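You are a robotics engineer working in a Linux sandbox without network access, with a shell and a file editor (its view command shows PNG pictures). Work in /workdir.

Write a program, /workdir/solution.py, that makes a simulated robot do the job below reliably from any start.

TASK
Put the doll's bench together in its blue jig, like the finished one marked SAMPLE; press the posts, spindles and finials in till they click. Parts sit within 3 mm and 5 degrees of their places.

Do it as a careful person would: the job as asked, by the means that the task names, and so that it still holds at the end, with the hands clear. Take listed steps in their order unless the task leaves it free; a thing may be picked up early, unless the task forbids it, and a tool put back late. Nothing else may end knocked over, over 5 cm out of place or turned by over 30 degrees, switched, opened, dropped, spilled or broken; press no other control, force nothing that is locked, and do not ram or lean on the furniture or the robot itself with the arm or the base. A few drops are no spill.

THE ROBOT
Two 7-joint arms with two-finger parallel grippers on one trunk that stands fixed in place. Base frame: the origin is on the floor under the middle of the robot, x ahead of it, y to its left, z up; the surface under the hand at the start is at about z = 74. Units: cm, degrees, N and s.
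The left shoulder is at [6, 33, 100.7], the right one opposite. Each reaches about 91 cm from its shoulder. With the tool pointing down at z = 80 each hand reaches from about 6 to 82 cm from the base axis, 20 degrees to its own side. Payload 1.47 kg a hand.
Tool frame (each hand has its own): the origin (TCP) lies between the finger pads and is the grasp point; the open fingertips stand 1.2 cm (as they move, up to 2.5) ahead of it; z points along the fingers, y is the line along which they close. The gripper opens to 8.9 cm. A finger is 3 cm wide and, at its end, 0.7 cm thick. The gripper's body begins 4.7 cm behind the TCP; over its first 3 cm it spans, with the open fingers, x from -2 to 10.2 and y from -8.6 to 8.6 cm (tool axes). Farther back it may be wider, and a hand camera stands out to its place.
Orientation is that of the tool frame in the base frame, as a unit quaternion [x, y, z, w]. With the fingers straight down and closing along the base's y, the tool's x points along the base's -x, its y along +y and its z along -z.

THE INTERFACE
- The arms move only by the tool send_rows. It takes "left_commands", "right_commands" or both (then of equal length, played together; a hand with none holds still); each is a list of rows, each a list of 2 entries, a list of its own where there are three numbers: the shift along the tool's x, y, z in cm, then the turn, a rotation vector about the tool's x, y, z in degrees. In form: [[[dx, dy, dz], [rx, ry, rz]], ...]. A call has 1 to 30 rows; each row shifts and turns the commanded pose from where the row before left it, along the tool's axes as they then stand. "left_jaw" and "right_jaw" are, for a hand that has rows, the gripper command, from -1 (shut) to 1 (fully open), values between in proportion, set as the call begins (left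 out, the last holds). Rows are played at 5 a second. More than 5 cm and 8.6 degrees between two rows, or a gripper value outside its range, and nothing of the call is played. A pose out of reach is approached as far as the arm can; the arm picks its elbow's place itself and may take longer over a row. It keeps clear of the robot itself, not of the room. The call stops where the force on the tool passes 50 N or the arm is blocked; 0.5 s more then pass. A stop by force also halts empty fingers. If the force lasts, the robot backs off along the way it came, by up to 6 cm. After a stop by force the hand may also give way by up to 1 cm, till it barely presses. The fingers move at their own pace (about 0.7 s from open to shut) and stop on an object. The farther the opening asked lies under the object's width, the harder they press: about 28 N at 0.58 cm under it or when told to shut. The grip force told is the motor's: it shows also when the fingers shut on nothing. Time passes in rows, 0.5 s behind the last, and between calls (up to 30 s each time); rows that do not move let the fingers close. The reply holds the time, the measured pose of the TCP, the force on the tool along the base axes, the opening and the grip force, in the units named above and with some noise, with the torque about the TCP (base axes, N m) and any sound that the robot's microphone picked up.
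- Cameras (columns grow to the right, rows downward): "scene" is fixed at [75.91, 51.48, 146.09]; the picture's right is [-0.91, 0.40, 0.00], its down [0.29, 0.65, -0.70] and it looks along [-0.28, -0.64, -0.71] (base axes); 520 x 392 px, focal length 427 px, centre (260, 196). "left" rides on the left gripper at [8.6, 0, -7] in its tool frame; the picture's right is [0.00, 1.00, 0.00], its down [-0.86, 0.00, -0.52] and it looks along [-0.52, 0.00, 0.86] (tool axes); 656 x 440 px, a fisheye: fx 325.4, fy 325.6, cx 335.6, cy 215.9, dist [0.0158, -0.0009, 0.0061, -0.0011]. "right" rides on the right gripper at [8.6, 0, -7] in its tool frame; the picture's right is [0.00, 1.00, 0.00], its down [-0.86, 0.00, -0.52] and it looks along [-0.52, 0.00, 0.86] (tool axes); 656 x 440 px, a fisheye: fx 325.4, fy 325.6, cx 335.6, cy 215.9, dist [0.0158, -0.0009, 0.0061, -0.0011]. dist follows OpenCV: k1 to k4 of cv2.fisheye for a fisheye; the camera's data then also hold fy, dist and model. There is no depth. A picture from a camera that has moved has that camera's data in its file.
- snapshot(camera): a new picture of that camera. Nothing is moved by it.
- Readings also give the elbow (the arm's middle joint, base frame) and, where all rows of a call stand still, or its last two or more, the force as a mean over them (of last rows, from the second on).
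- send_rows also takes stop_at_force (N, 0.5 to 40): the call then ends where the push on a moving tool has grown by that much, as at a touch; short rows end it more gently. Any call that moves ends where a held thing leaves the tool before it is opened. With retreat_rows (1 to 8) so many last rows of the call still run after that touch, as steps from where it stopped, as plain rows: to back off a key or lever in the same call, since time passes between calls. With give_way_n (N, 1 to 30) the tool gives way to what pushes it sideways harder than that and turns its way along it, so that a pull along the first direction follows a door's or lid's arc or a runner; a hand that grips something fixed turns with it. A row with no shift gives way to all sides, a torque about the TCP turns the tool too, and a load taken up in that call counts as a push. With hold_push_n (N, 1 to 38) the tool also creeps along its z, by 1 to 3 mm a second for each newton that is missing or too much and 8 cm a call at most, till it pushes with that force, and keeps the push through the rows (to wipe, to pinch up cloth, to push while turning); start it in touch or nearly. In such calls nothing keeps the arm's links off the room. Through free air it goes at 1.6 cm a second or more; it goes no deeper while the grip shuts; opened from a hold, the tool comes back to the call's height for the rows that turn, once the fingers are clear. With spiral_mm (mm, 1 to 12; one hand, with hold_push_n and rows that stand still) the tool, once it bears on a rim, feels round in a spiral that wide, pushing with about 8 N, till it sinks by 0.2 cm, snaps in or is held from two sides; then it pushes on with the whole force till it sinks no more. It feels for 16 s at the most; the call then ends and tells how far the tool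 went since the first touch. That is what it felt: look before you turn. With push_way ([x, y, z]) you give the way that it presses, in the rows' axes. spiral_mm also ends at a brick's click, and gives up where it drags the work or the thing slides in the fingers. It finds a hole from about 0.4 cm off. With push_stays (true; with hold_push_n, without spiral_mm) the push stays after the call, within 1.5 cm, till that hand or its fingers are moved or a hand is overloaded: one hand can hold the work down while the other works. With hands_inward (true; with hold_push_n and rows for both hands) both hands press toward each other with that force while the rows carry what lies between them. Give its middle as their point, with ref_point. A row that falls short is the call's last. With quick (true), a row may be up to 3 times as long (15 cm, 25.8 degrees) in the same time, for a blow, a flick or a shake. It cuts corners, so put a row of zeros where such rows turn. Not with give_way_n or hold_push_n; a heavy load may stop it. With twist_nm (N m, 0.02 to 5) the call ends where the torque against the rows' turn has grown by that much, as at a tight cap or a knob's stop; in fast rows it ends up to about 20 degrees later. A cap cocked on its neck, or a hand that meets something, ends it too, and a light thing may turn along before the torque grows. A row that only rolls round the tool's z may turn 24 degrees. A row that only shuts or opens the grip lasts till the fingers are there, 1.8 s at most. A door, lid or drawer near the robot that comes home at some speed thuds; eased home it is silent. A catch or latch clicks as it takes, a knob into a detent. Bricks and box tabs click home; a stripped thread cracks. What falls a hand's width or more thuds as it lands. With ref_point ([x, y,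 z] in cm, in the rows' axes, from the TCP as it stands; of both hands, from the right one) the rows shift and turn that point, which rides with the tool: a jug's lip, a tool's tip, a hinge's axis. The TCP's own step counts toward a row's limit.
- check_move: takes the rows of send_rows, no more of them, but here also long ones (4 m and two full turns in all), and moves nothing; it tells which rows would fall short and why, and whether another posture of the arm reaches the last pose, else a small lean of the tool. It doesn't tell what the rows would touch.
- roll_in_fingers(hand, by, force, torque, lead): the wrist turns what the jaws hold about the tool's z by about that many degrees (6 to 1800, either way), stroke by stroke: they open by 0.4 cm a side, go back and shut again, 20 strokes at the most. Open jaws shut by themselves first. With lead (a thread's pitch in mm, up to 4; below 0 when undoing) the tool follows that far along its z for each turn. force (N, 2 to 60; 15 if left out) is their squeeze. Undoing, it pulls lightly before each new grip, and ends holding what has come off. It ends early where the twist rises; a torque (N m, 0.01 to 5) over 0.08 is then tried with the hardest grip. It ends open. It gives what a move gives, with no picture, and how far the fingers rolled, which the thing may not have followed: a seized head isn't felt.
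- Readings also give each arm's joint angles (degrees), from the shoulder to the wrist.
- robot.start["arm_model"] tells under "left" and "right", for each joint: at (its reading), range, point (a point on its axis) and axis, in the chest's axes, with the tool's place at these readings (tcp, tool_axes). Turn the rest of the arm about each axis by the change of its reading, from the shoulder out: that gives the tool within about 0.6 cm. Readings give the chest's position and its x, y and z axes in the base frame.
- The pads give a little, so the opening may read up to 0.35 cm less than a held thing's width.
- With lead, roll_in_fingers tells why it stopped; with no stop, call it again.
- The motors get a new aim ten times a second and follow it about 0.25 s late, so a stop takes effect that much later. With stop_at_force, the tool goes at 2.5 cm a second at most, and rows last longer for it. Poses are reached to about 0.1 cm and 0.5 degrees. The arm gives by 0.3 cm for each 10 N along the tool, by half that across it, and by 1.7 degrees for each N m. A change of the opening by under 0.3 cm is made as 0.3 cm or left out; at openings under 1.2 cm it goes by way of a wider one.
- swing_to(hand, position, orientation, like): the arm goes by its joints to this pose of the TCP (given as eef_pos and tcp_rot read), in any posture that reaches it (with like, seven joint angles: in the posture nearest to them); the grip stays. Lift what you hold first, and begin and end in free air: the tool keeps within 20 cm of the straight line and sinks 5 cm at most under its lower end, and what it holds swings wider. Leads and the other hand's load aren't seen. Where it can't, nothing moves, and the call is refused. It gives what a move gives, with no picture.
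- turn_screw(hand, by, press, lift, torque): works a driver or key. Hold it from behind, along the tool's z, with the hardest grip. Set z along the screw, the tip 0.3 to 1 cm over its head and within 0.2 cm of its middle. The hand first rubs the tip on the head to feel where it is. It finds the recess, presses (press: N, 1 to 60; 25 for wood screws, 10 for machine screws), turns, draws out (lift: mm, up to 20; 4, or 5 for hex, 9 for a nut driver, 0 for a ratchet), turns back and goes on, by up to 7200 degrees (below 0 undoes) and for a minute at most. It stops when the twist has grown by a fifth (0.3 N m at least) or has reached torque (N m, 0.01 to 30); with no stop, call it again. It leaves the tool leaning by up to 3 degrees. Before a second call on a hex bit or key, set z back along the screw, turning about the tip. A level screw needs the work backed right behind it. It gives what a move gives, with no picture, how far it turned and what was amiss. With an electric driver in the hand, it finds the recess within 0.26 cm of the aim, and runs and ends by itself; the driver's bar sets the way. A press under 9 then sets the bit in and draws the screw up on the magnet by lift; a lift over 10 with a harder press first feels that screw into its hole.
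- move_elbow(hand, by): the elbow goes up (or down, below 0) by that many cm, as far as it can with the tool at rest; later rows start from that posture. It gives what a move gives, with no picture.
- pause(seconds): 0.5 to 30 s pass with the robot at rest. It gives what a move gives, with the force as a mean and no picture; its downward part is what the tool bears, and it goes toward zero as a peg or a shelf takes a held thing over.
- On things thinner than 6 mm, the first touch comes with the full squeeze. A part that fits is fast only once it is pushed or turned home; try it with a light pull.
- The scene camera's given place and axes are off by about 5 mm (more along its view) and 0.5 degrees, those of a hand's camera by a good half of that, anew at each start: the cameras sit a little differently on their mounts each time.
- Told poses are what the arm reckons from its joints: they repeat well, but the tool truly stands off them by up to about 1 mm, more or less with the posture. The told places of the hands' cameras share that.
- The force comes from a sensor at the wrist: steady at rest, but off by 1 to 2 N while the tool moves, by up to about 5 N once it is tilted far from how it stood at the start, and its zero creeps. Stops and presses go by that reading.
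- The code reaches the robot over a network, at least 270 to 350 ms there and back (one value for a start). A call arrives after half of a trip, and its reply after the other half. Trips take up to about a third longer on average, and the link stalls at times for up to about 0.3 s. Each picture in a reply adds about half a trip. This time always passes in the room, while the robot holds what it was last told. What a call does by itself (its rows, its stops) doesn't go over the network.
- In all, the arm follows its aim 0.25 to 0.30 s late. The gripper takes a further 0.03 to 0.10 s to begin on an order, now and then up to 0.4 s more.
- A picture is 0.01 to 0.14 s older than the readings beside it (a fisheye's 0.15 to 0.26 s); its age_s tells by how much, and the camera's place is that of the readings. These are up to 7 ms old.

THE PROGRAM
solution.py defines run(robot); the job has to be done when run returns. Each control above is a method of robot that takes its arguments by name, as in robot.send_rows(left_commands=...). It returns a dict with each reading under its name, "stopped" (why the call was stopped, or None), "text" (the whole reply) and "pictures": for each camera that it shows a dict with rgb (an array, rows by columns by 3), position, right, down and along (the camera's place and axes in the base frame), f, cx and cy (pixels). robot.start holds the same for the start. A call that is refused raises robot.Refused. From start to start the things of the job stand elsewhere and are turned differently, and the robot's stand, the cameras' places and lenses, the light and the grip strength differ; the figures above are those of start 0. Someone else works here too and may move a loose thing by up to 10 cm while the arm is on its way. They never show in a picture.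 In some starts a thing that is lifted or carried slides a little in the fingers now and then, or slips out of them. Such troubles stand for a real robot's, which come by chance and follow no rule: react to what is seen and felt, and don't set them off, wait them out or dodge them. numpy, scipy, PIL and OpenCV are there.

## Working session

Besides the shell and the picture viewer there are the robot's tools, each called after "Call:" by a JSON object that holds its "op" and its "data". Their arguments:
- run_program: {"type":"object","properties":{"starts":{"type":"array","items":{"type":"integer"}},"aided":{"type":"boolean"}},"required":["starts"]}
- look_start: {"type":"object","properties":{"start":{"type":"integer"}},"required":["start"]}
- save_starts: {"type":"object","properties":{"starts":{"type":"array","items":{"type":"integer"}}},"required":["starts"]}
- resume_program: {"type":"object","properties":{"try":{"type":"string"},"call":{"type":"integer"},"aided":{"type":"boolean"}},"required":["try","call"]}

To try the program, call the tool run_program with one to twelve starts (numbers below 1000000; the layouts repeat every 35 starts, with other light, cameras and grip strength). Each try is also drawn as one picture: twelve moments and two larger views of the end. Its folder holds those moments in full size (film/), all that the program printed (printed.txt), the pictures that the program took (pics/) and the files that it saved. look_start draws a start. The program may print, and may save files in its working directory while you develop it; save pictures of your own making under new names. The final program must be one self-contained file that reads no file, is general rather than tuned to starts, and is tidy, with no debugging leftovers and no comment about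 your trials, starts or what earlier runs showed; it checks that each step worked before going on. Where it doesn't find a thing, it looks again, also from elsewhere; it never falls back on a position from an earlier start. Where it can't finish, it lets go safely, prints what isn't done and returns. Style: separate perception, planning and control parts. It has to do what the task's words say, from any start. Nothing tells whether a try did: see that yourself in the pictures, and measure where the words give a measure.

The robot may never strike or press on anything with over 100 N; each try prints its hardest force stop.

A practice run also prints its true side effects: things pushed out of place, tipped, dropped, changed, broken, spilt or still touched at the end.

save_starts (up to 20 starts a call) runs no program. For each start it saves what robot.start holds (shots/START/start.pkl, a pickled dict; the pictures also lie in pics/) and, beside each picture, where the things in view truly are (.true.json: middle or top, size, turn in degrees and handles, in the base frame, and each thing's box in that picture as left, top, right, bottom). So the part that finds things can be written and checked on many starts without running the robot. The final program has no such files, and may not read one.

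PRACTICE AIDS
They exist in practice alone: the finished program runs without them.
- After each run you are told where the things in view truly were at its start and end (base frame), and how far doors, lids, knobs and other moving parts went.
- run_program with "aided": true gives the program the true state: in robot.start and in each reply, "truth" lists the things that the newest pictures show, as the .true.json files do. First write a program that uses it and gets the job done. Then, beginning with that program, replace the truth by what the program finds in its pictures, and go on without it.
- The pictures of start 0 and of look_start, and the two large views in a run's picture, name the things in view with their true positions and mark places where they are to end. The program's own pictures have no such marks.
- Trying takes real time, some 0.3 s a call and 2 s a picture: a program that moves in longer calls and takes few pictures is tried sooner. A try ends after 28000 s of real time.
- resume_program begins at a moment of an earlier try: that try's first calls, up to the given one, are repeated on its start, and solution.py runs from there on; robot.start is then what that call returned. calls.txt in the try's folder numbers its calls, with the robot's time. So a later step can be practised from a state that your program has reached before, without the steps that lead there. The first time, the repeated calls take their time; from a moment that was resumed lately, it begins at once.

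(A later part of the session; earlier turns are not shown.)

```bash
cd /workdir && cat src/b3_find.py src/c1_plan.py
```

```text
# ======================================================================================
# Perception: finding the things on the table
# ======================================================================================

TABLE_TOP, MAT_THICKNESS, RACK_HEIGHT = 74.0, 1.0, 1.6
CELL = 0.3
AREA = np.array([[26.0, -62.0], [92.0, 62.0]])      # the part of the table that the arms reach
UNSEEN = Solid(pose([AREA[1, 0] + 22, 0, TABLE_TOP]), np.array([20, 100, 25]))


class Overview:
    """What a set of views shows on level planes above the table."""

    def __init__(self, views):
        self.views, self.layers = views, {}
        self.grid = np.stack(np.meshgrid(*[np.arange(*ends, CELL) for ends in AREA.T]), -1)
        self.taken = np.zeros(self.grid.shape[:2], bool)

    def points(self, height):
        return np.dstack([self.grid, np.full(self.taken.shape, height)])

    def layer(self, height):
        """For each view, the tints on the plane at this height, and how much they count."""
        if height not in self.layers:
            points, layer = self.points(height), []
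            for view in self.views:
                few = points[1::3, 1::3]
                steep = np.clip(4 * unit(view.eye - few)[..., 2] - 2, 0.01, 1)
                weight = cv2.resize(view.shows(few) * steep, self.taken.shape[::-1])
                layer.append((view.tints(view.colours(view.project(points))), weight))
            self.layers[height] = layer
        return self.layers[height]

    def share(self, height, *materials):
        """For each cell not yet taken, the share of the views that show one of the materials."""
        layer = self.layer(height)
        votes = sum(weight * np.max([likeness(tints, m) for m in materials], 0) for tints, weight in layer)
        return np.float32(~self.taken * votes / (sum(weight for _, weight in layer) + 0.02))

    def take(self, guess):
        """Marks the cells under a thing as explained."""
        for solid in guess.solids(0.6):
            self.taken |= solid.distances(self.points(solid.frame[2, 3])) < 0

    def matches(self, shares, length, width, least):
        """Places (position, yaw) where a patch of this size stands out by at least so much."""
        reach = int((max(length, width) / 2 + 2) / CELL)
        offsets = np.stack(np.meshgrid(*[np.arange(-reach, reach + 1) * CELL] * 2), -1)
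        yaws = np.arange(0, 180, np.clip(60 * width / length, 4, 30)) if length > width else [0]
        scores = []
        for yaw in yaws:
            beyond = (np.abs(offsets @ turn(Z * yaw)[:2, :2]) - [length / 2, width / 2]).max(-1)
            inside, ring = beyond < 0, (beyond > 0.5) & (beyond < 1.3)
            scores.append(cv2.filter2D(shares, -1, inside / inside.sum() - ring / ring.sum()))
        best = np.max(scores, 0)
        peaks = np.argwhere((best > least) & (best == cv2.dilate(best, np.ones((9, 9)))))
        for row, column in sorted(peaks, key=lambda peak: -best[tuple(peak)])[:16]:
            if not self.taken[row, column]:
                yield self.grid[row, column], yaws[np.argmax([s[row, column] for s in scores])]

    def patches(self, mask, least_width, low, high):
        """Boxes between two heights round the patches of a mask, the largest first."""
        brush = np.ones((int(least_width / CELL),) * 2)
        mask = cv2.morphologyEx(np.uint8(mask), cv2.MORPH_OPEN, brush)
        outlines = cv2.findContours(mask, cv2.RETR_EXTERNAL, cv2.CHAIN_APPROX_SIMPLE)[0]
        for outline in sorted(outlines, key=cv2.contourArea, reverse=True):
            middle, size, yaw = cv2.minAreaRect(outline)
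            frame = pose([*AREA[0] + CELL * np.array(middle), (low + high) / 2], turn(Z * yaw))
            yield Solid(frame, np.array([*CELL * (np.array(size) + 1), high - low]) / 2)

    def views_of(self, position):
        """The best few views of a place, all from one camera."""
        views = sorted(self.views, key=lambda view: np.linalg.norm(view.eye - position)
                       - 100 * view.shows(position[None])[0])
        return [view for view in views if view.camera is views[0].camera][:3]


def balance(views):
    """Learns a camera's colour cast from the mat, the greenest thing on the table."""
    points = Overview(views).points(TABLE_TOP)[::3, ::3].reshape(-1, 3)
    colours = np.vstack([view.colours(view.project(points[view.shows(points)])) for view in views])
    tints = views[0].tints(colours[(colours[:, 1] > 50) & (colours[:, 0] < 200)])
    middle = np.median(tints[tints[:, 1] < np.percentile(tints[:, 1], 10)], 0)
    for _ in range(4):
        middle = np.median(tints[np.linalg.norm(tints - middle, axis=1) < 0.09], 0)
    views[0].camera.mat_tint = views[0].camera.mat_tint + middle


@dataclass
class Room:
    """What lies under and round the parts."""
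    mat: Solid
    racks: list

    @property
    def mat_top(self):
        return self.mat.frame[2, 3] + self.mat.half[2]

    def floor(self, points):
        """Height of the mat or the table under the points."""
        level = np.asarray(points) * [1, 1, 0] + Z * self.mat.frame[2, 3]
        return self.mat_top - MAT_THICKNESS * (self.mat.distances(level) > 0)

    def solids(self, sunk=0.0):
        """The mat and the table, which may be taken as lying lower, and what stands fixed."""
        table = Solid(pose([70, 0, self.mat_top - MAT_THICKNESS - 5]), np.array([50, 100, 5]))
        return [replace(floor, frame=shifted(floor.frame, -sunk * Z))
                for floor in (table, self.mat)] + [UNSEEN, *self.racks]


def lying_guesses(shape, position, yaw, floor):
    """The ways in which a shape may lie at this place, on a floor that may have a step."""
    frame = pose([*position[:2], 0], turn(Z * yaw))
    for rotation, length, width, height in shape.lies():
        spots = np.array(list(product(*np.linspace(-0.5, 0.5, 9) * [[length], [width]], [0])))
        plane = np.linalg.lstsq(spots + Z, floor(place(frame, spots)), rcond=None)[0]
        slope = turn_onto(Z, [-plane[0], -plane[1] * isinstance(shape, Block), 1])
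        rest = frame @ pose(Z * (plane[2] + height / 2), slope)
        stepped = abs(plane[0]) + abs(plane[1]) > 1e-3
        twist = [7 if stepped else 1.5, 2 if stepped else 1, 45 / length + 1]
        yield Guess(shape, rest @ pose(rotation @ -shape.middle, rotation), [0.4, 0.3, 0.2], twist,
                    rest[:3, :3], shape.middle)


def stands(part):
    return isinstance(part.shape, Lathe) and part.frame[2, 2] > 0.7


def best_of(guesses, views, blockers=()):
    """Fits rival guesses, and returns the one that the views bear out best."""
    guesses = list(guesses)
    for guess in guesses:
        fit([guess], views, blockers)
    return max(guesses, key=lambda guess: guess.evidence)


def kind_of_rod(points, views):
    """The kind of rod whose colour shows at these points."""
    tints = [view.tints(view.colours(view.project(points))) for view in views]
    tint = np.median(np.vstack(tints), 0)
    return min((LEG, POST, SPINDLE), key=lambda rod: np.linalg.norm(rod.tint - tint))


def find_jig(overview, assembly, last=None):
    """The jig with what has been built on it, or None; it has turned by less than 90 degrees."""
    height = TABLE_TOP + MAT_THICKNESS + JIG.half[2]
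    shares = overview.share(height + JIG.half[2], BLUE)
    for position, yaw in overview.matches(shares, *2 * JIG.half[:2], 0.15):
        back = X if last is None else last[:3, 1]
        frame = pose([*position, height], turn(Z * (yaw + 180 * (heading(yaw + 90) @ back < 0))))
        guess = Guess(assembly, frame, [0.5, 0.5, 0.3], [0.5, 0.5, 2])
        fit([guess], overview.views_of(frame[:3, 3]))
        if guess.support > 0.35:
            return guess
    return None


def proposals(overview, room, shape):
    """For each place where the shape may be, the rival guesses at how it stands or lies."""
    level = room.mat_top + 0.4
    if isinstance(shape, Block):
        shares = overview.share(level + shape.half[2], BROWN)
        for position, yaw in overview.matches(shares, *2 * shape.half[:2], 0.45):
            yield list(lying_guesses(shape, position, yaw, room.floor))
    elif shape is FINIAL:
        for material in (BROWN, DUSKY):
            for position, yaw in overview.matches(overview.share(level, material), 2.2, 1.2, 0.35):
                yield [guess for skew in (-30, 0, 30, 90)
                       for guess in lying_guesses(shape, position, yaw + skew, room.floor)]
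    else:
        shares = np.min([overview.share(level + up, BROWN, PALE) for up in (1.6, 3, 4.6, 6.6)], 0)
        for position, _ in overview.matches(shares, 0.9, 0.9, 0.3):
            points = [*position, level] + np.linspace(2, 7, 6)[:, None] * Z
            if kind_of_rod(points, overview.views_of(points[2])) is shape:
                yield [Guess(shape, pose([*position, room.mat_top + 0.1]), [0.25, 0.25, 0.1], 0.7)]
        shares = overview.share(level, shape.material)
        for position, yaw in overview.matches(shares, shape.length, 1.2, 0.45):
            points = [*position, level] + np.linspace(-3, 3, 7)[:, None] * heading(yaw)
            if kind_of_rod(points, overview.views_of(points[3])) is shape:
                yield list(lying_guesses(shape, position, yaw, room.floor))


def find_things(overview, bench, wanted):
    """The room, and up to the wanted number of loose parts of each shape."""
    mat_top, loose = bench.frame[2, 3] - JIG.half[2], []
    green = np.uint8(overview.share(mat_top, GREEN, BLUE) > 0.6)
    green = cv2.morphologyEx(cv2.medianBlur(green, 7), cv2.MORPH_CLOSE, np.ones((21, 21)))
    room = Room(next(overview.patches(green, 5, mat_top - 3, mat_top)), [])
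    overview.take(bench)
    for shape in (SEAT, RAIL, LEG, POST, SPINDLE, FINIAL):
        found = []
        for guesses in proposals(overview, room, shape) if wanted[shape] else ():
            known = [solid for thing in [bench, *loose, *found] for solid in thing.solids()]
            guess = best_of(guesses, overview.views_of(guesses[0].middle), known)
            if guess.support > 0.4 and guess.seen > 25 and UNSEEN.distances(guess.middle) > 4:
                found.append(guess)
                overview.take(guess)
            if sum(guess.support > 0.65 for guess in found) >= wanted[shape]:
                break
        loose += sorted(found, key=lambda guess: -guess.support)[:wanted[shape]]
    ground = overview.points(mat_top - 1.5)
    grey = (overview.share(mat_top + 1.0, GREY) > 0.45) & (room.mat.distances(ground) < -1.2)
    for part in filter(stands, loose):
        grey |= np.linalg.norm(overview.grid - part.middle[:2], axis=-1) < 1.4
    room.racks = list(overview.patches(grey, 1.3, mat_top, mat_top + RACK_HEIGHT))
    return room, loose
# ======================================================================================
# Planning
# ======================================================================================

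WRIST_BACK, WRIST_OFFSET = 24.7, 7.6    # from the TCP back to the wrist, and across to joint 6
STRETCH = 63.9                          # longest usable span from shoulder to joint 6
ARM_RADIUS = 6.0
CAMERA_PLACE = np.array([8.6, 0, -7])   # in the tool frame
SIGHT = 24.0                            # angle from the tool's z at which the camera sees best
AZIMUTHS = np.arange(-180, 180, 15)
ROLL_LIMIT = 148.0                      # beyond this angle of joint 7 the arm throws its elbow


class Chain:
    """Kinematics of one arm, for many poses at once."""

    def __init__(self, model, chest, chest_axes):
        axes = np.array(chest_axes, float).T
        self.rest = np.radians(model["at"])
        self.low, self.high = np.radians(model["range"]).T + np.radians([[5], [-5]])
        self.points = np.array(model["point"]) @ axes.T + chest
        self.axes = unit(np.array(model["axis"]) @ axes.T)
        self.tcp = axes @ model["tcp"] + chest
        self.tool = Rotation.from_matrix(axes @ np.array(model["tool_axes"]).T).as_matrix()
        self.shoulder = self.points[0]
        self.skews = [np.cross(np.eye(3), axis) for axis in self.axes]

    def forward(self, joints):
        """TCP positions and rotations, and a point on and the direction of each joint's axis."""
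        count = len(joints)
        rotation, offset = np.tile(np.eye(3), (count, 1, 1)), np.zeros((count, 3))
        points, axes = np.zeros((2, count, 7, 3))
        for j, skew in enumerate(self.skews):
            points[:, j] = rotation @ self.points[j] + offset
            axes[:, j] = rotation @ self.axes[j]
            angle = (joints[:, j] - self.rest[j])[:, None, None]
            rotation = rotation @ (np.eye(3) + np.sin(angle) * skew
                                   + (1 - np.cos(angle)) * (skew @ skew))
            offset = points[:, j] - rotation @ self.points[j]
        return rotation @ self.tcp + offset, rotation @ self.tool, points, axes

    def descend(self, poses, joints, rounds, elbow_freedom=1.0):
        """Damped least squares from the given joints: the joints reached and the misses."""
        weight = np.array([1, 1, elbow_freedom, 1, 1, 1, 1])
        for _ in range(rounds):
            position, rotation, points, axes = self.forward(joints)
            twist = Rotation.from_matrix(poses[:, :3, :3] @ rotation.transpose(0, 2, 1))
            miss = np.hstack([(poses[:, :3, 3] - position) / 30, twist.as_rotvec()])
            slopes = np.concatenate([np.cross(axes, position[:, None] - points) / 30, axes], 2)
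            slopes = slopes * weight[:, None]
            gram = slopes.transpose(0, 2, 1) @ slopes + 5e-4 * np.eye(6)
            step = (slopes @ np.linalg.solve(gram, miss[..., None]))[..., 0] * weight
            step *= np.minimum(1, 0.4 / np.maximum(np.abs(step).max(1, keepdims=True), 1e-9))
            joints = np.clip(joints + step, self.low, self.high)
        return joints, 30 * np.linalg.norm(miss, axis=1)

    def span(self, poses):
        """Shortest distance from the shoulder to joint 6 with the tool at these poses."""
        along = poses[..., :3, 2]
        to_shoulder = self.shoulder - poses[..., :3, 3] + WRIST_BACK * along
        across = to_shoulder - (to_shoulder * along).sum(-1, keepdims=True) * along
        return np.linalg.norm(to_shoulder - WRIST_OFFSET * unit(across), axis=-1)

    def postures(self, poses):
        """An elbow-up posture for each pose and its strain (infinite where there is none)."""
        poses = np.asarray(poses)
        joints, strain = np.zeros((len(poses), 7)), np.full(len(poses), np.inf)
        span = self.span(poses)
        near = np.flatnonzero(span < STRETCH)
        if not len(near):
            return joints, strain
        wrist = poses[near, :3, 3] - WRIST_BACK * poses[near, :3, 2] - self.shoulder
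        seeds = np.tile(np.radians([0, 20, 0, 100, 0, 50, 0]), (3, len(near), 1))
        seeds[..., 0] = np.arctan2(wrist[:, 1], wrist[:, 0]) * np.sign(self.axes[0, 2])
        seeds[..., 6] = np.radians([[-110], [0], [110]])
        found, miss = self.descend(np.tile(poses[near], (3, 1, 1)), seeds.reshape(-1, 7), 26, 0.3)
        size = np.degrees(np.abs(found))
        cost = (size[:, 6] / 150) ** 4 + (size[:, 4] / 110) ** 4 + (size[:, 2] / 40) ** 2
        cost += np.maximum(size[:, 3] - 145, 0) / 20
        cost[(miss > 0.3) | (size[:, 6] > ROLL_LIMIT) | (size[:, 4] > 130)] = np.inf
        best = cost.reshape(3, -1).argmin(0) * len(near) + np.arange(len(near))
        joints[near] = found[best]
        strain[near] = cost[best] + (np.maximum(span[near] - 58, 0) / 5) ** 2
        return joints, strain

    def follows(self, joints, path, obstacles):
        """Whether the arm, starting from these joints, keeps to the path with its wrist in range."""
        postures = [joints]
        roll = max(abs(joints[6]) + 0.05, np.radians(ROLL_LIMIT + 6))
        for frame in path:
            (joints,), (miss,) = self.descend(frame[None], joints[None], 5)
            if miss > 0.8 or abs(joints[6]) > roll or abs(joints[4]) > np.radians(150):
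                return False
            postures.append(joints)
        room = self.elbow_room(np.array(postures), obstacles)
        return room.min() >= min(room[0] - 0.5, 0)

    def elbow_room(self, joints, obstacles):
        """For each posture, how far the arm from the elbow to the wrist keeps off the obstacles."""
        points = self.forward(joints)[2]
        arm = points[:, 3:4] + (points[:, 5:6] - points[:, 3:4]) * np.linspace(0, 1, 6)[:, None]
        return np.min([solid.distances(arm) for solid in obstacles], (0, 2)) - ARM_RADIUS

    def drawn_in(self, frame):
        """The pose, moved level towards the shoulder until it is within reach."""
        inward = unit((self.shoulder - frame[:3, 3]) * [1, 1, 0])
        for _ in range(6):
            frame = shifted(frame, inward * max(self.span(frame) - STRETCH + 0.3, 0))
        return frame


def box_skin(low, high, spacing, margin=0.0):
    """Points (x, y, z, margin) all over the faces of a box."""
    counts = [max(2, int(np.ceil((b - a) / spacing)) + 1) for a, b in zip(low, high)]
    index = np.indices(counts).reshape(3, -1).T
    index = index[((index == 0) | (index == np.array(counts) - 1)).any(1)]
    points = low + index / (np.array(counts) - 1) * np.subtract(high, low)
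    return np.column_stack([points, np.full(len(points), margin)])


def fingertip(gap):
    """How far the fingertips stand ahead of the TCP at this opening."""
    return np.sqrt(5.5 ** 2 - (gap / 2 - 0.9) ** 2) - 3.0


def gripper_skin(gap):
    """Balls (x, y, z, radius) in the tool frame that cover the gripper and its camera."""
    tip, pad = fingertip(gap), gap / 2
    knuckle = np.linspace([0, pad + 1.0, tip - 4.6, 1.0],
                          [0, 5.2 + 0.35 * gap, -4.3 - 0.3 * gap, 1.1], 5)
    finger = np.vstack([box_skin([-1.55, pad, tip - 1.0], [1.55, pad + 0.75, tip], 0.65),
                        box_skin([-1.55, pad, tip - 5.0], [1.55, pad + 1.5, tip - 1.0], 0.8),
                        knuckle + [0.6, 0, 0, 0], knuckle - [0.6, 0, 0, 0]])
    return np.vstack([finger, finger * [1, -1, 1, 1],
                      box_skin([-1.6, -4.6, -10], [2.7, 4.6, -5.5], 1.3, 1.0),
                      box_skin([-2.3, -3.6, -16], [2.3, 3.6, -10], 2.2, 1.9),
                      [[-4.3, y, z, 2.0] for y in (-1, 1) for z in (-9.3, -11.8)],
                      [[9.6, 0, -8.5, 2.7], [6.5, 0, -10.8, 1.6]],
                      [[0, 0, -18, 5.6], [0, 0, -22, 5.6], [0, 0, -26, 6.5]]])


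def part_skin(shape, hold):
    """Balls in the tool frame that cover a held part."""
    if isinstance(shape, Block):
        balls = box_skin(-shape.half, shape.half, 1.2)
    else:
        heights = np.arange(0.3, shape.length, 0.5)
        balls = np.column_stack([heights[:, None] * Z, shape.radius_at(heights)])
    return np.column_stack([place(inverse(hold), balls[:, :3]), balls[:, 3]])


def finger_solids(tool, gap):
    """Boxes round the fingers and the gripper's body, for telling what they hide."""
    tip, solids = fingertip(gap), [Solid(tool @ pose([0, 0, -7.5]), np.array([3.4, 6.0, 3.0]))]
    for side in (-1, 1):
        for middle, half in (([0, gap / 2 + 0.45, tip - 2.5], [1.6, 0.45, 2.55]),
                             ([0, gap / 2 + 0.85, tip - 3.0], [1.6, 0.75, 2.05]),
                             ([0, gap / 2 + 3.0, tip - 5.6], [1.7, 2.9, 1.7])):
            solids.append(Solid(tool @ pose(np.multiply(middle, [1, side, 1])), np.array(half)))
    return solids


def arm_solids(chain, joints, tool, gap):
    """What an arm and its gripper take up."""
    points = chain.forward(joints[None])[2][0]
    corners = [*points[[1, 3, 5]], *place(tool, [-WRIST_BACK * Z, -16 * Z])]
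    return ([Solid.capsule(a, b, ARM_RADIUS) for a, b in zip(corners, corners[1:])]
            + [Solid.capsule(*place(tool, [[9.6, 0, -8.5], [5, 0, -11]]), 2.7)]
            + finger_solids(tool, gap))


def clearances(poses, skin, obstacles):
    """For each tool pose, the least distance from the balls of the skin to any obstacle, up to 3."""
    def placed(frames, points):
        return points @ frames[:, :3, :3].transpose(0, 2, 1) + frames[:, None, :3, 3]

    poses = np.asarray(poses)
    least = np.full(len(poses), 3.0)
    cells, owners = np.unique(skin[:, :3] // 6, axis=0, return_inverse=True)
    clusters = [skin[owners.ravel() == k] for k in range(len(cells))]
    middles = np.array([balls[:, :3].mean(0) for balls in clusters])
    sizes = [(np.linalg.norm(balls[:, :3] - middle, axis=1) + balls[:, 3]).max()
             for balls, middle in zip(clusters, middles)]
    middles = placed(poses, middles)
    for solid in obstacles:
        near = solid.distances(middles) - sizes < least[:, None]
        for k in np.flatnonzero(near.any(0)):
            which, balls = near[:, k], clusters[k]
            room = solid.distances(placed(poses[which], balls[:, :3])) - balls[:, 3]
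            least[which] = np.minimum(least[which], room.min(1))
    return least


def rate(chain, poses, skin, obstacles, least=0.2, rises=(0.0,)):
    """What each tool pose costs in strain and tight fit; infinite where it can't be taken.

    The poses must also be open to the arm when raised by each of the rises.
    """
    poses = np.asarray(poses)
    costs = np.zeros(len(poses))
    raised = [poses + (pose(Z * rise) - pose()) for rise in rises]
    for frames in raised:
        costs[chain.span(frames) >= STRETCH] = np.inf
    for frames in raised:
        live = np.flatnonzero(np.isfinite(costs))
        room = clearances(frames[live], skin, obstacles)
        costs[live] += np.where(room >= least, 0.5 / (np.maximum(room, 0) + 0.2), np.inf) / len(rises)
    for frames in raised[:1] + raised[1:][-1:]:
        live = np.flatnonzero(np.isfinite(costs))
        joints, strain = chain.postures(frames[live])
        strain[chain.elbow_room(joints, obstacles) < 1.5] = np.inf
        costs[live] += strain / min(len(rises), 2)
    return costs


def cheapest(costs, count):
    """Indices of the lowest finite costs."""
    return [k for k in np.argsort(costs)[:count] if np.isfinite(costs[k])]


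def viewpoints(target, tilts, distances):
    """Tool poses whose camera sees the target, from all round at these tilts from plumb."""
    poses = []
    for azimuth, tilt, reach in product(AZIMUTHS, tilts, distances):
        eye = target - reach * pointing(azimuth, tilt)[:, 2]
        for rotation in (pointing(azimuth, tilt - SIGHT), pointing(azimuth + 180, -tilt - SIGHT)):
            poses.append(pose(eye - rotation @ CAMERA_PLACE, rotation))
    return np.array(poses)


def wrist_turns(start, goal, count):
    """The two ways of turning the tool from one rotation to another, the shorter first."""
    tilts, spins = [], []
    for rotation in (start, goal):
        tilt = turn_onto(-Z, rotation[:, 2])
        tilts.append(turn_vector(tilt))
        spins.append(bearing(-(tilt.T @ rotation)[:, 0]))
    short = (spins[1] - spins[0] + 180) % 360 - 180
    for spin in (short, short - np.copysign(360, short)):
        steps = max(count, int((abs(spin) + np.linalg.norm(tilts[1] - tilts[0])) / 7.5) + 1)
        yield [turn(tilts[0] + (tilts[1] - tilts[0]) * t) @ pointing(spins[0] + spin * t)
               for t in np.arange(steps + 1) / steps]


def find_route(chain, joints, start, goal, skin, obstacles):
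    """Poses that lead from start to goal clear of the obstacles, or None."""
    ends = clearances([start, goal], skin, obstacles)
    count = int(distance(start, goal)[0] / 4) + 1
    top = max(start[2, 3], goal[2, 3])
    levels = [(start[2, 3], goal[2, 3])] + [(top + up, top + up) for up in (0, 3, 6, 10, 15, 21, 28)]
    for rotations in wrist_turns(start[:3, :3], goal[:3, :3], count):
        for first, last in levels:
            line = np.linspace([*start[:2, 3], first], [*goal[:2, 3], last], len(rotations))
            corners = [start] + [chain.drawn_in(pose(*p)) for p in zip(line, rotations)] + [goal]
            path = [start]
            for corner in corners[1:]:
                if max(distance(path[-1], corner)) > 1e-3:
                    path += between(path[-1], corner)
            fine = [start] + [p for a, b in zip(path, path[1:]) for p in between(a, b, 1.5, 4)]
            moved = np.array([[sum(distance(p, end) * np.array([1, 0.1])) for end in (start, goal)]
                              for p in fine])
            wanted = np.minimum((ends - 0.15 + 0.12 * np.maximum(moved - 4, 0)).min(1), 2.0)
            if ((clearances(fine, skin, obstacles) >= wanted).all()
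                    and chain.follows(joints, path[1:], obstacles)):
                return path[1:]
    return None
```

```bash
cd /workdir && cat src/c2_grasp.py src/d_ctl.py
```

```text
# ======================================================================================
# Planning: where the parts go, and how to hold them
# ======================================================================================

APPROACH = 3.5      # height from which a hand comes down on a part
HOVER = 2.0         # height over its hole at which a part arrives


@dataclass(eq=False)
class Spot:
    """A part's place in the jig's frame, and how deep it goes in."""
    shape: object
    frame: np.ndarray
    depth: float
    clicks: bool = False

    def frames(self, bench):
        """The poses in which the part fits."""
        spins = {SEAT: [0], RAIL: [0, 180]}.get(self.shape, AZIMUTHS)
        return np.array([bench @ self.frame @ pose(rotation=turn(Z * spin)) for spin in spins])

    def nearest(self, bench, frame):
        """The pose in which the part fits with the least turn from the one that it has."""
        if isinstance(self.shape, Block):
            return min(self.frames(bench), key=lambda own: distance(own, frame)[1])
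        return pose(place(bench, self.frame[:3, 3]),
                    turn_onto(frame[:3, 2], bench[:3, 2]) @ frame[:3, :3])

    def mating_points(self):
        """Where, in the part's frame, it first meets what it goes into or onto."""
        if isinstance(self.shape, Lathe):
            return np.zeros((1, 3))
        return self.shape.bottom[[0, -1]] * [1, 1, 0] - Z * self.shape.half[2]


STAGES = [
    [Spot(LEG, pose([x, y, -1.35]), 3.05) for x, y in LEG_SPOTS],
    [Spot(SEAT, pose([0, 0, 7.3]), 1.05)],
    [Spot(POST, pose([x, 1.9, 7.05]), 1.05, True) for x, _ in BACK_SPOTS[::6]],
    [Spot(SPINDLE, pose([x, 1.9, 7.05]), 1.05, True) for x, _ in BACK_SPOTS[1:6]],
    [Spot(RAIL, pose([0, 1.9, 16.4]), 0.85)],
    [Spot(FINIAL, pose([x, 1.9, 16.9]), 0.8, True) for x, _ in BACK_SPOTS[::6]],
]


class Grip(NamedTuple):
    hold: np.ndarray    # the tool's pose in the part's frame
    width: float        # where the fingers meet the part
    opening: float      # with which they come and go
    cost: float


def grip_width(shape):
    if isinstance(shape, Block):
        return 2 * shape.half[1]
    return 2 * shape.radius_at(shape.length - np.linspace(0.5, 2.6, 22)).max()


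def lie_of(part):
    """How a lying part lies: (rotation, length, width, height)."""
    return max(part.shape.lies(), key=lambda lie: lie[0][2] @ part.frame[2, :3])


def pick_frames(part):
    """The frames of a part that are alike, as far as holding it goes."""
    if isinstance(part.shape, Block):
        return part.frame[None]
    if stands(part):
        return np.array([part.frame @ pose(rotation=turn(Z * spin)) for spin in AZIMUTHS])
    axis = part.frame[:3, 2]
    return pose(part.frame[:3, 3], axes_from(np.cross(Z, axis), axis))[None]


def floor_hold(shape, lie, anchor, rotation, opening, lift=0.1, inset=1.1):
    """The hold on a lying part that has the lowest fingertip corner just above the floor.

    The anchor, which comes between the pads near that corner, and the tool's rotation are given
    with x along the part, z up and the origin in its middle.
    """
    up = rotation[2]
    corner = [-1.55 * np.sign(up[0]), -(opening / 2 + 0.75) * np.sign(up[1]), fingertip(opening)]
    at = X * -inset * np.clip(4 * up[0], -1, 1)
    at[2] = (anchor[2] + up @ (corner - at) + lie[3] / 2 - lift) / up[2]
    return pose(shape.middle, lie[0].T) @ pose(anchor - rotation @ at, rotation)


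def working_grips(shape, standing=False):
    """Grips in which a part can be put in its place, if it stands or lies the right way up."""
    width, lie = grip_width(shape), shape.lies()[0]
    opening = width + 1.2
    if standing:
        leans = {25: 0, 10: 0.1, 40: 0.6, -10: 0.4, -25: 0.8, -40: 1.3, -55: 1.8, -70: 2.4}
        return [Grip(pose(Z * (shape.length - 1.3), pointing(0, lean)) @ pose(-1.5 * Z),
                     width, opening, cost) for lean, cost in leans.items()]
    if isinstance(shape, Block):
        options = [(off, lean, lie[3] - bite, 0.0, abs(off) / 6 + abs(lean) / 40 + 1 / bite)
                   for off, lean in product((0, -2, 2, -4, 4), (0, -15, 15, -30, 30, -42, 42))
                   for bite in ((1.45, 1.1, 0.8) if shape is SEAT else (2.2,))]
    elif shape is FINIAL:
        options = [(1.0, lean, 0.1, 0.0, abs(lean) / 8) for lean in (0, -8, 8)]
    else:
        options = [(2.9, lean, 0.1, 1.1, 1 + abs(lean + 30) / 30) for lean in (0, -15, -30, -45)]
    return [Grip(floor_hold(shape, lie, X * off, rotation, opening, lift, inset), width, opening, cost)
            for off, lean, lift, inset, cost in options
            for rotation in (pointing(0, lean), pointing(180, -lean))]


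def carrying_grips(part):
    """Grips that are good enough for moving a part to a handier place."""
    shape = part.shape
    if stands(part):
        return working_grips(shape, True)
    lie = lie_of(part) if isinstance(shape, Block) else shape.lies()[0]
    _, length, across, height = lie
    offs = [0.4] if shape is FINIAL else length * np.array([0, -0.15, 0.15, -0.36, 0.36])
    skews = (0, -20, 20, -35, 35) if shape is FINIAL else (0,)
    grips = []
    for off, skew, tilt, lean in product(offs, skews, range(-40, 41, 5), range(-45, 46, 15)):
        rotation = turn(Z * skew) @ turn(X * tilt) @ pointing(0, lean)
        cosine, sine = np.cos(np.radians(tilt)), abs(np.sin(np.radians(tilt)))
        if isinstance(shape, Block):
            unreached = 0.1 + 1.05 * sine
            width, top = across * cosine + (height - unreached) * sine, height
        else:
            unreached, width, top = 0.0, across, across * (1 + sine) / 2
        opening = round(4 * (width + (0.7 if tilt else 1.2) + abs(skew) / 30)) / 4
        bite = top - 0.1 - (opening / 2 + 0.75 + width / 2) * sine
        cost = 0.6 / max(bite, 0.01) + abs(off) * across / 12 + abs(skew) / 20 + abs(lean) / 40
        if bite > 0.25:
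            grips += [Grip(floor_hold(shape, lie, X * off + Z * unreached / 2, own, opening),
                           width, opening, cost + abs(tilt) / 15)
                      for own in (rotation, rotation @ turn(Z * 180))]
    return grips


def grip_costs(chain, frames, grips, obstacles, rises):
    """For each grip (rows) on a part in each of the frames (columns), what the tool's pose costs."""
    costs = np.zeros((len(grips), len(frames)))
    for opening in {grip.opening for grip in grips}:
        rows = [k for k, grip in enumerate(grips) if grip.opening == opening]
        poses = frames[None] @ np.array([grips[k].hold for k in rows])[:, None]
        costs[rows] = rate(chain, poses.reshape(-1, 4, 4), gripper_skin(opening), obstacles,
                           0.2, rises).reshape(len(rows), -1)
    return costs


class Pickup(NamedTuple):
    cost: float
    hand: object = None
    part: Guess = None
    grip: Grip = None
    tool: np.ndarray = None
    spot: Spot = None       # None if the part is only to be moved


class Scene:
    """All that is known about the table, and the choices that follow from it."""

    def __init__(self):
        self.bench, self.room, self.loose, self.placed = None, None, [], []

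    def assembly(self):
        return Group([(JIG, pose())] + [(spot.shape, spot.frame) for spot in self.placed])

    def add(self, spot):
        self.placed.append(spot)
        self.bench.shape = self.assembly()

    def missing(self):
        return [spot for spots in STAGES for spot in spots if spot not in self.placed]

    def things(self, without=None):
        return self.bench.solids() + [solid for part in self.loose if part is not without
                                      for solid in part.solids(0.15)]

    def obstacles(self, without=None, sunk=0.0):
        return self.room.solids(sunk) + self.things(without)

    def pick_costs(self, hand, part, grips):
        obstacles = self.obstacles(part, 0.25) + part.solids()
        return grip_costs(hand.chain, pick_frames(part), grips, obstacles, (0, 1.2, APPROACH))

    def place_costs(self, hand, spot, grips):
        return grip_costs(hand.chain, spot.frames(self.bench.frame), grips, self.obstacles(),
                          (0, spot.depth + HOVER))

    def cheapest_pickup(self, hand, part, grips, costs, spot):
        costs = costs + np.array([grip.cost for grip in grips])[:, None]
        row, column = np.unravel_index(costs.argmin(), costs.shape)
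        return Pickup(costs.min(), hand, part, grips[row], pick_frames(part)[column] @ grips[row].hold, spot)

    def direct_pickup(self, hands, parts, spots):
        """The best way to take one of the parts straight to the hardest of the spots."""
        best = {spot: Pickup(np.inf) for spot in spots}
        for hand, standing in product(hands, {stands(part) for part in parts}):
            grips = working_grips(spots[0].shape, standing)
            usable = [part for part in parts if stands(part) == standing
                      and (isinstance(part.shape, Lathe) or part.frame[2, 2] > 0.8)]
            picks = [self.pick_costs(hand, part, grips) for part in usable]
            for spot in spots if np.isfinite(picks).any() else ():
                places = self.place_costs(hand, spot, grips).min(1, keepdims=True)
                best[spot] = min([best[spot]] + [
                    self.cheapest_pickup(hand, part, grips, costs + places, spot)
                    for part, costs in zip(usable, picks)], key=lambda pickup: pickup.cost)
        feasible = [pickup for pickup in best.values() if np.isfinite(pickup.cost)]
        return max(feasible, key=lambda pickup: pickup.cost, default=Pickup(np.inf))

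    def moving_pickup(self, hands, parts):
        """The best way to take one of the parts up at all."""
        options = [Pickup(np.inf)]
        for hand, part in product(hands, parts):
            grips = carrying_grips(part)
            options.append(self.cheapest_pickup(hand, part, grips, self.pick_costs(hand, part, grips), None))
        return min(options, key=lambda pickup: pickup.cost)

    def resting_frames(self, shape, lie):
        """Poses in which a part would lie free and flat in front of the robot."""
        rotation, length, width, height = lie
        around = box_skin([-length / 2 - 1.5, -width / 2 - 2.5, 0], [length / 2 + 1.5, width / 2 + 2.5, 0], 1.2)
        frames = []
        for x, y, yaw in product(range(38, 67, 4), range(-36, 37, 6), range(0, 360, 45)):
            frame = pose([x, y, 0], turn(Z * yaw))
            floor = self.room.floor(place(frame, around[:, :3]))
            if np.ptp(floor) == 0:
                frames.append(shifted(frame, Z * (floor[0] + height / 2)))
        frames = np.array(frames)
        free = clearances(frames, around, self.room.racks + self.things()) > 1.5
        return frames[free] @ pose(rotation @ -shape.middle, rotation)

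    def follow_up_costs(self, hands, frames, spots):
        """What it would cost to take a part from each of these resting poses to one of the spots."""
        best, grips = np.full(len(frames), np.inf), working_grips(spots[0].shape)
        for hand in hands:
            places = np.min([self.place_costs(hand, spot, grips).min(1) for spot in spots], 0)
            places += [grip.cost for grip in grips]
            for k in cheapest(places, 6):
                costs = grip_costs(hand.chain, frames, [grips[k]], self.obstacles(sunk=0.25), (0, APPROACH))
                best = np.minimum(best, places[k] + costs[0])
        return best

    def put_down_poses(self, hand, spots):
        """Where to lay down what the hand holds: tool poses, their costs and the part's frames."""
        part, grip = hand.held(), hand.grip_used
        if isinstance(part.shape, Block):
            frames, spins = self.resting_frames(part.shape, lie_of(part)), [0]
        else:
            frames, spins = self.resting_frames(part.shape, part.shape.lies()[0]), [0, 180]
        later = np.minimum(self.follow_up_costs((hand, hand.other), frames, spots), 20)
        chosen = np.argsort(later, kind="stable")[:150]
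        options = list(product(chosen, spins, (0.0, 0.5, 1.0, 1.5)))
        held = np.array([shifted(frames[k], Z * drop) @ pose(rotation=turn(Z * spin))
                         for k, spin, drop in options])
        costs = grip_costs(hand.chain, held, [grip], self.obstacles(sunk=0.25), (0, APPROACH))[0]
        costs += [later[k] + 6 * drop for k, _, drop in options]
        return held @ grip.hold, costs, [frames[k] for k, _, _ in options]


def poking_poses(points, leans=(0, 10, 20, 30)):
    """Tool poses with the shut fingertips on the points, and what their lean costs."""
    options = list(product(points, leans, AZIMUTHS, (1, -1)))
    poses = [pose(point, pointing(azimuth, side * lean)) @ pose(-Z * fingertip(0))
             for point, lean, azimuth, side in options]
    return np.array(poses), np.array([(lean / 12) ** 2 for _, lean, _, _ in options])


def sight_costs(poses, target, blockers):
    """For tool poses: the rays from the camera to the target, and a cost for a far or barred view."""
    eyes = poses[:, :3, :3] @ CAMERA_PLACE + poses[:, :3, 3]
    barred = np.any([solid.hides(target, eyes) for solid in blockers if solid.distances(target) > 0.3], 0)
    return unit(target - eyes), np.linalg.norm(target - eyes, axis=1) / 10 + 5 * barred


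def turn_angles(poses, frame):
    """By how many degrees each of the poses is turned from the frame."""
    return np.degrees(Rotation.from_matrix(poses[:, :3, :3] @ frame[:3, :3].T).magnitude())
# ======================================================================================
# Control
# ======================================================================================

FULL_OPENING = 8.9
STILL = [[0.0, 0.0, 0.0], [0.0, 0.0, 0.0]]


class Setback(Exception):
    """A step did not work out, and may be tried again after a new look."""


class Hand:
    """One arm with its gripper and camera."""

    def __init__(self, robot, side):
        start = robot.start
        self.robot, self.side = robot, side
        self.chain = Chain(start["arm_model"][side], np.array(start["chest position"]),
                           start["chest axes"])
        self.camera = Camera()
        self.other = None           # the other hand
        self.load = None
        self.clicked = False
        outward = np.sign(self.chain.shoulder[1])
        self.rest = pose(self.chain.shoulder + [40, 15 * outward, 5], pointing(60 * outward))
        self._read(start)
        self.aim = self.pose        # the commanded pose, from which the next row counts

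    def _read(self, reply):
        def reading(name):
            return np.array(reply[f"{self.side}_{name}"], float)
        self.pose = pose(reading("eef_pos"), Rotation.from_quat(reading("tcp_rot")).as_matrix())
        self.joints = np.radians(reading("joint angles"))
        self.gap = float(reading("finger_gap"))
        self.force = reading("mean force" if f"{self.side}_mean force" in reply else "contact_force")
        self.clicked |= any(sound in str(reply.get("heard")) for sound in ("snap", "click"))

    def _send(self, path, gap, options):
        """Plays at most 30 poses as rows; returns why the call was stopped, or None."""
        frames = [self.aim] + path
        steps = [inverse(a) @ b for a, b in zip(frames, path)]
        rows = [[s[:3, 3].round(5).tolist(), turn_vector(s[:3, :3]).round(5).tolist()] for s in steps]
        if gap is not None:
            options = {**options, f"{self.side}_jaw": float(np.clip(2 * gap / FULL_OPENING - 1, -1, 1))}
        reply = self.robot.send_rows(**{f"{self.side}_commands": rows}, **options)
        self._read(reply)
        stopped = reply["stopped"]
        self.aim = path[-1]
        if stopped and "row's line" in stopped:
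            fine = [p for a, b in zip(frames, path) for p in [a] + between(a, b, 0.02)]
            self.aim = min(fine, key=lambda p: np.linalg.norm(p[:3, 3] - self.pose[:3, 3]))
        elif stopped:
            self.aim = self.pose
        TRACE(self, reply, path, options)
        return stopped

    def play(self, path, gap=None, **options):
        for first in range(0, len(path), 30):
            stopped = self._send(path[first:first + 30], gap, options)
            if stopped:
                return stopped
        return None

    def is_at(self, frame, leeway=1.0):
        return (np.array(distance(self.pose, frame)) < np.array([0.18, 0.8]) * leeway).all()

    def go(self, path, gap=None):
        """Follows a path through free air and makes sure of having arrived."""
        goal = path[-1]
        stopped = self.play(path + [goal], gap)
        if not stopped and not self.is_at(goal):
            stopped = self.play([goal] * 3)
        if not stopped and not self.is_at(goal) and self.is_at(goal, 12):
            self.aim = self.pose
            stopped = self.play(between(self.pose, goal, 1.0) + [goal] * 2)
        if stopped:
            raise Setback(f"the {self.side} hand was stopped: {stopped}")
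        if not self.is_at(goal, 2.5):
            self.aim = self.pose
            raise Setback(f"the {self.side} hand fell short of its aim")

    def line(self, goal, step=4.5, gap=None):
        self.go(between(self.aim, goal, step), gap)

    def touch(self, goal, force, step=0.4):
        """Moves straight to the goal, but no farther than to a touch; True if it touched."""
        stopped = self.play(between(self.aim, goal, step), stop_at_force=force)
        if stopped and "held thing left" in stopped:
            raise Setback("the part slipped out of the fingers")
        return bool(stopped)

    def grip(self, gap):
        self.play([self.aim], gap)

    def weigh(self):
        """The mean force on the resting tool."""
        self.play([self.aim] * 4)
        return self.force

    def look(self):
        """A new picture from this hand's camera."""
        picture = self.robot.snapshot(camera=self.side)["pictures"][self.side]
        view = View(picture, self.camera, finger_solids(self.pose, self.gap) + self.other.solids())
        KEEP(self, picture, view)
        return view

    def swing(self, goal, joints):
        """Goes to the pose by the joints, into the posture nearest to the given one."""
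        self._read(self.robot.swing_to(
            hand=self.side, position=goal[:3, 3].tolist(), like=np.degrees(joints).tolist(),
            orientation=Rotation.from_matrix(goal[:3, :3]).as_quat().tolist()))
        self.aim = goal if self.is_at(goal, 1.5) else self.pose

    def solids(self):
        return arm_solids(self.chain, self.joints, self.pose, self.gap)

    def skin(self):
        return gripper_skin(self.gap)

    def travel(self, goal, obstacles):
        """Goes to the pose round the obstacles and the other arm."""
        path = find_route(self.chain, self.joints, self.aim, goal, self.skin(),
                          obstacles + self.other.solids())
        if path is None:
            raise Setback(f"no way was found for the {self.side} hand")
        if path:
            self.go(path)

    def visit(self, poses, costs, obstacles):
        """Goes to the cheapest of the poses to which there is a way; False if there is none."""
        for k in cheapest(costs, 4):
            path = find_route(self.chain, self.joints, self.aim, poses[k], self.skin(),
                              obstacles + self.other.solids())
            if path is not None:
                self.go(path + [poses[k]])
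                return True
        return False
```

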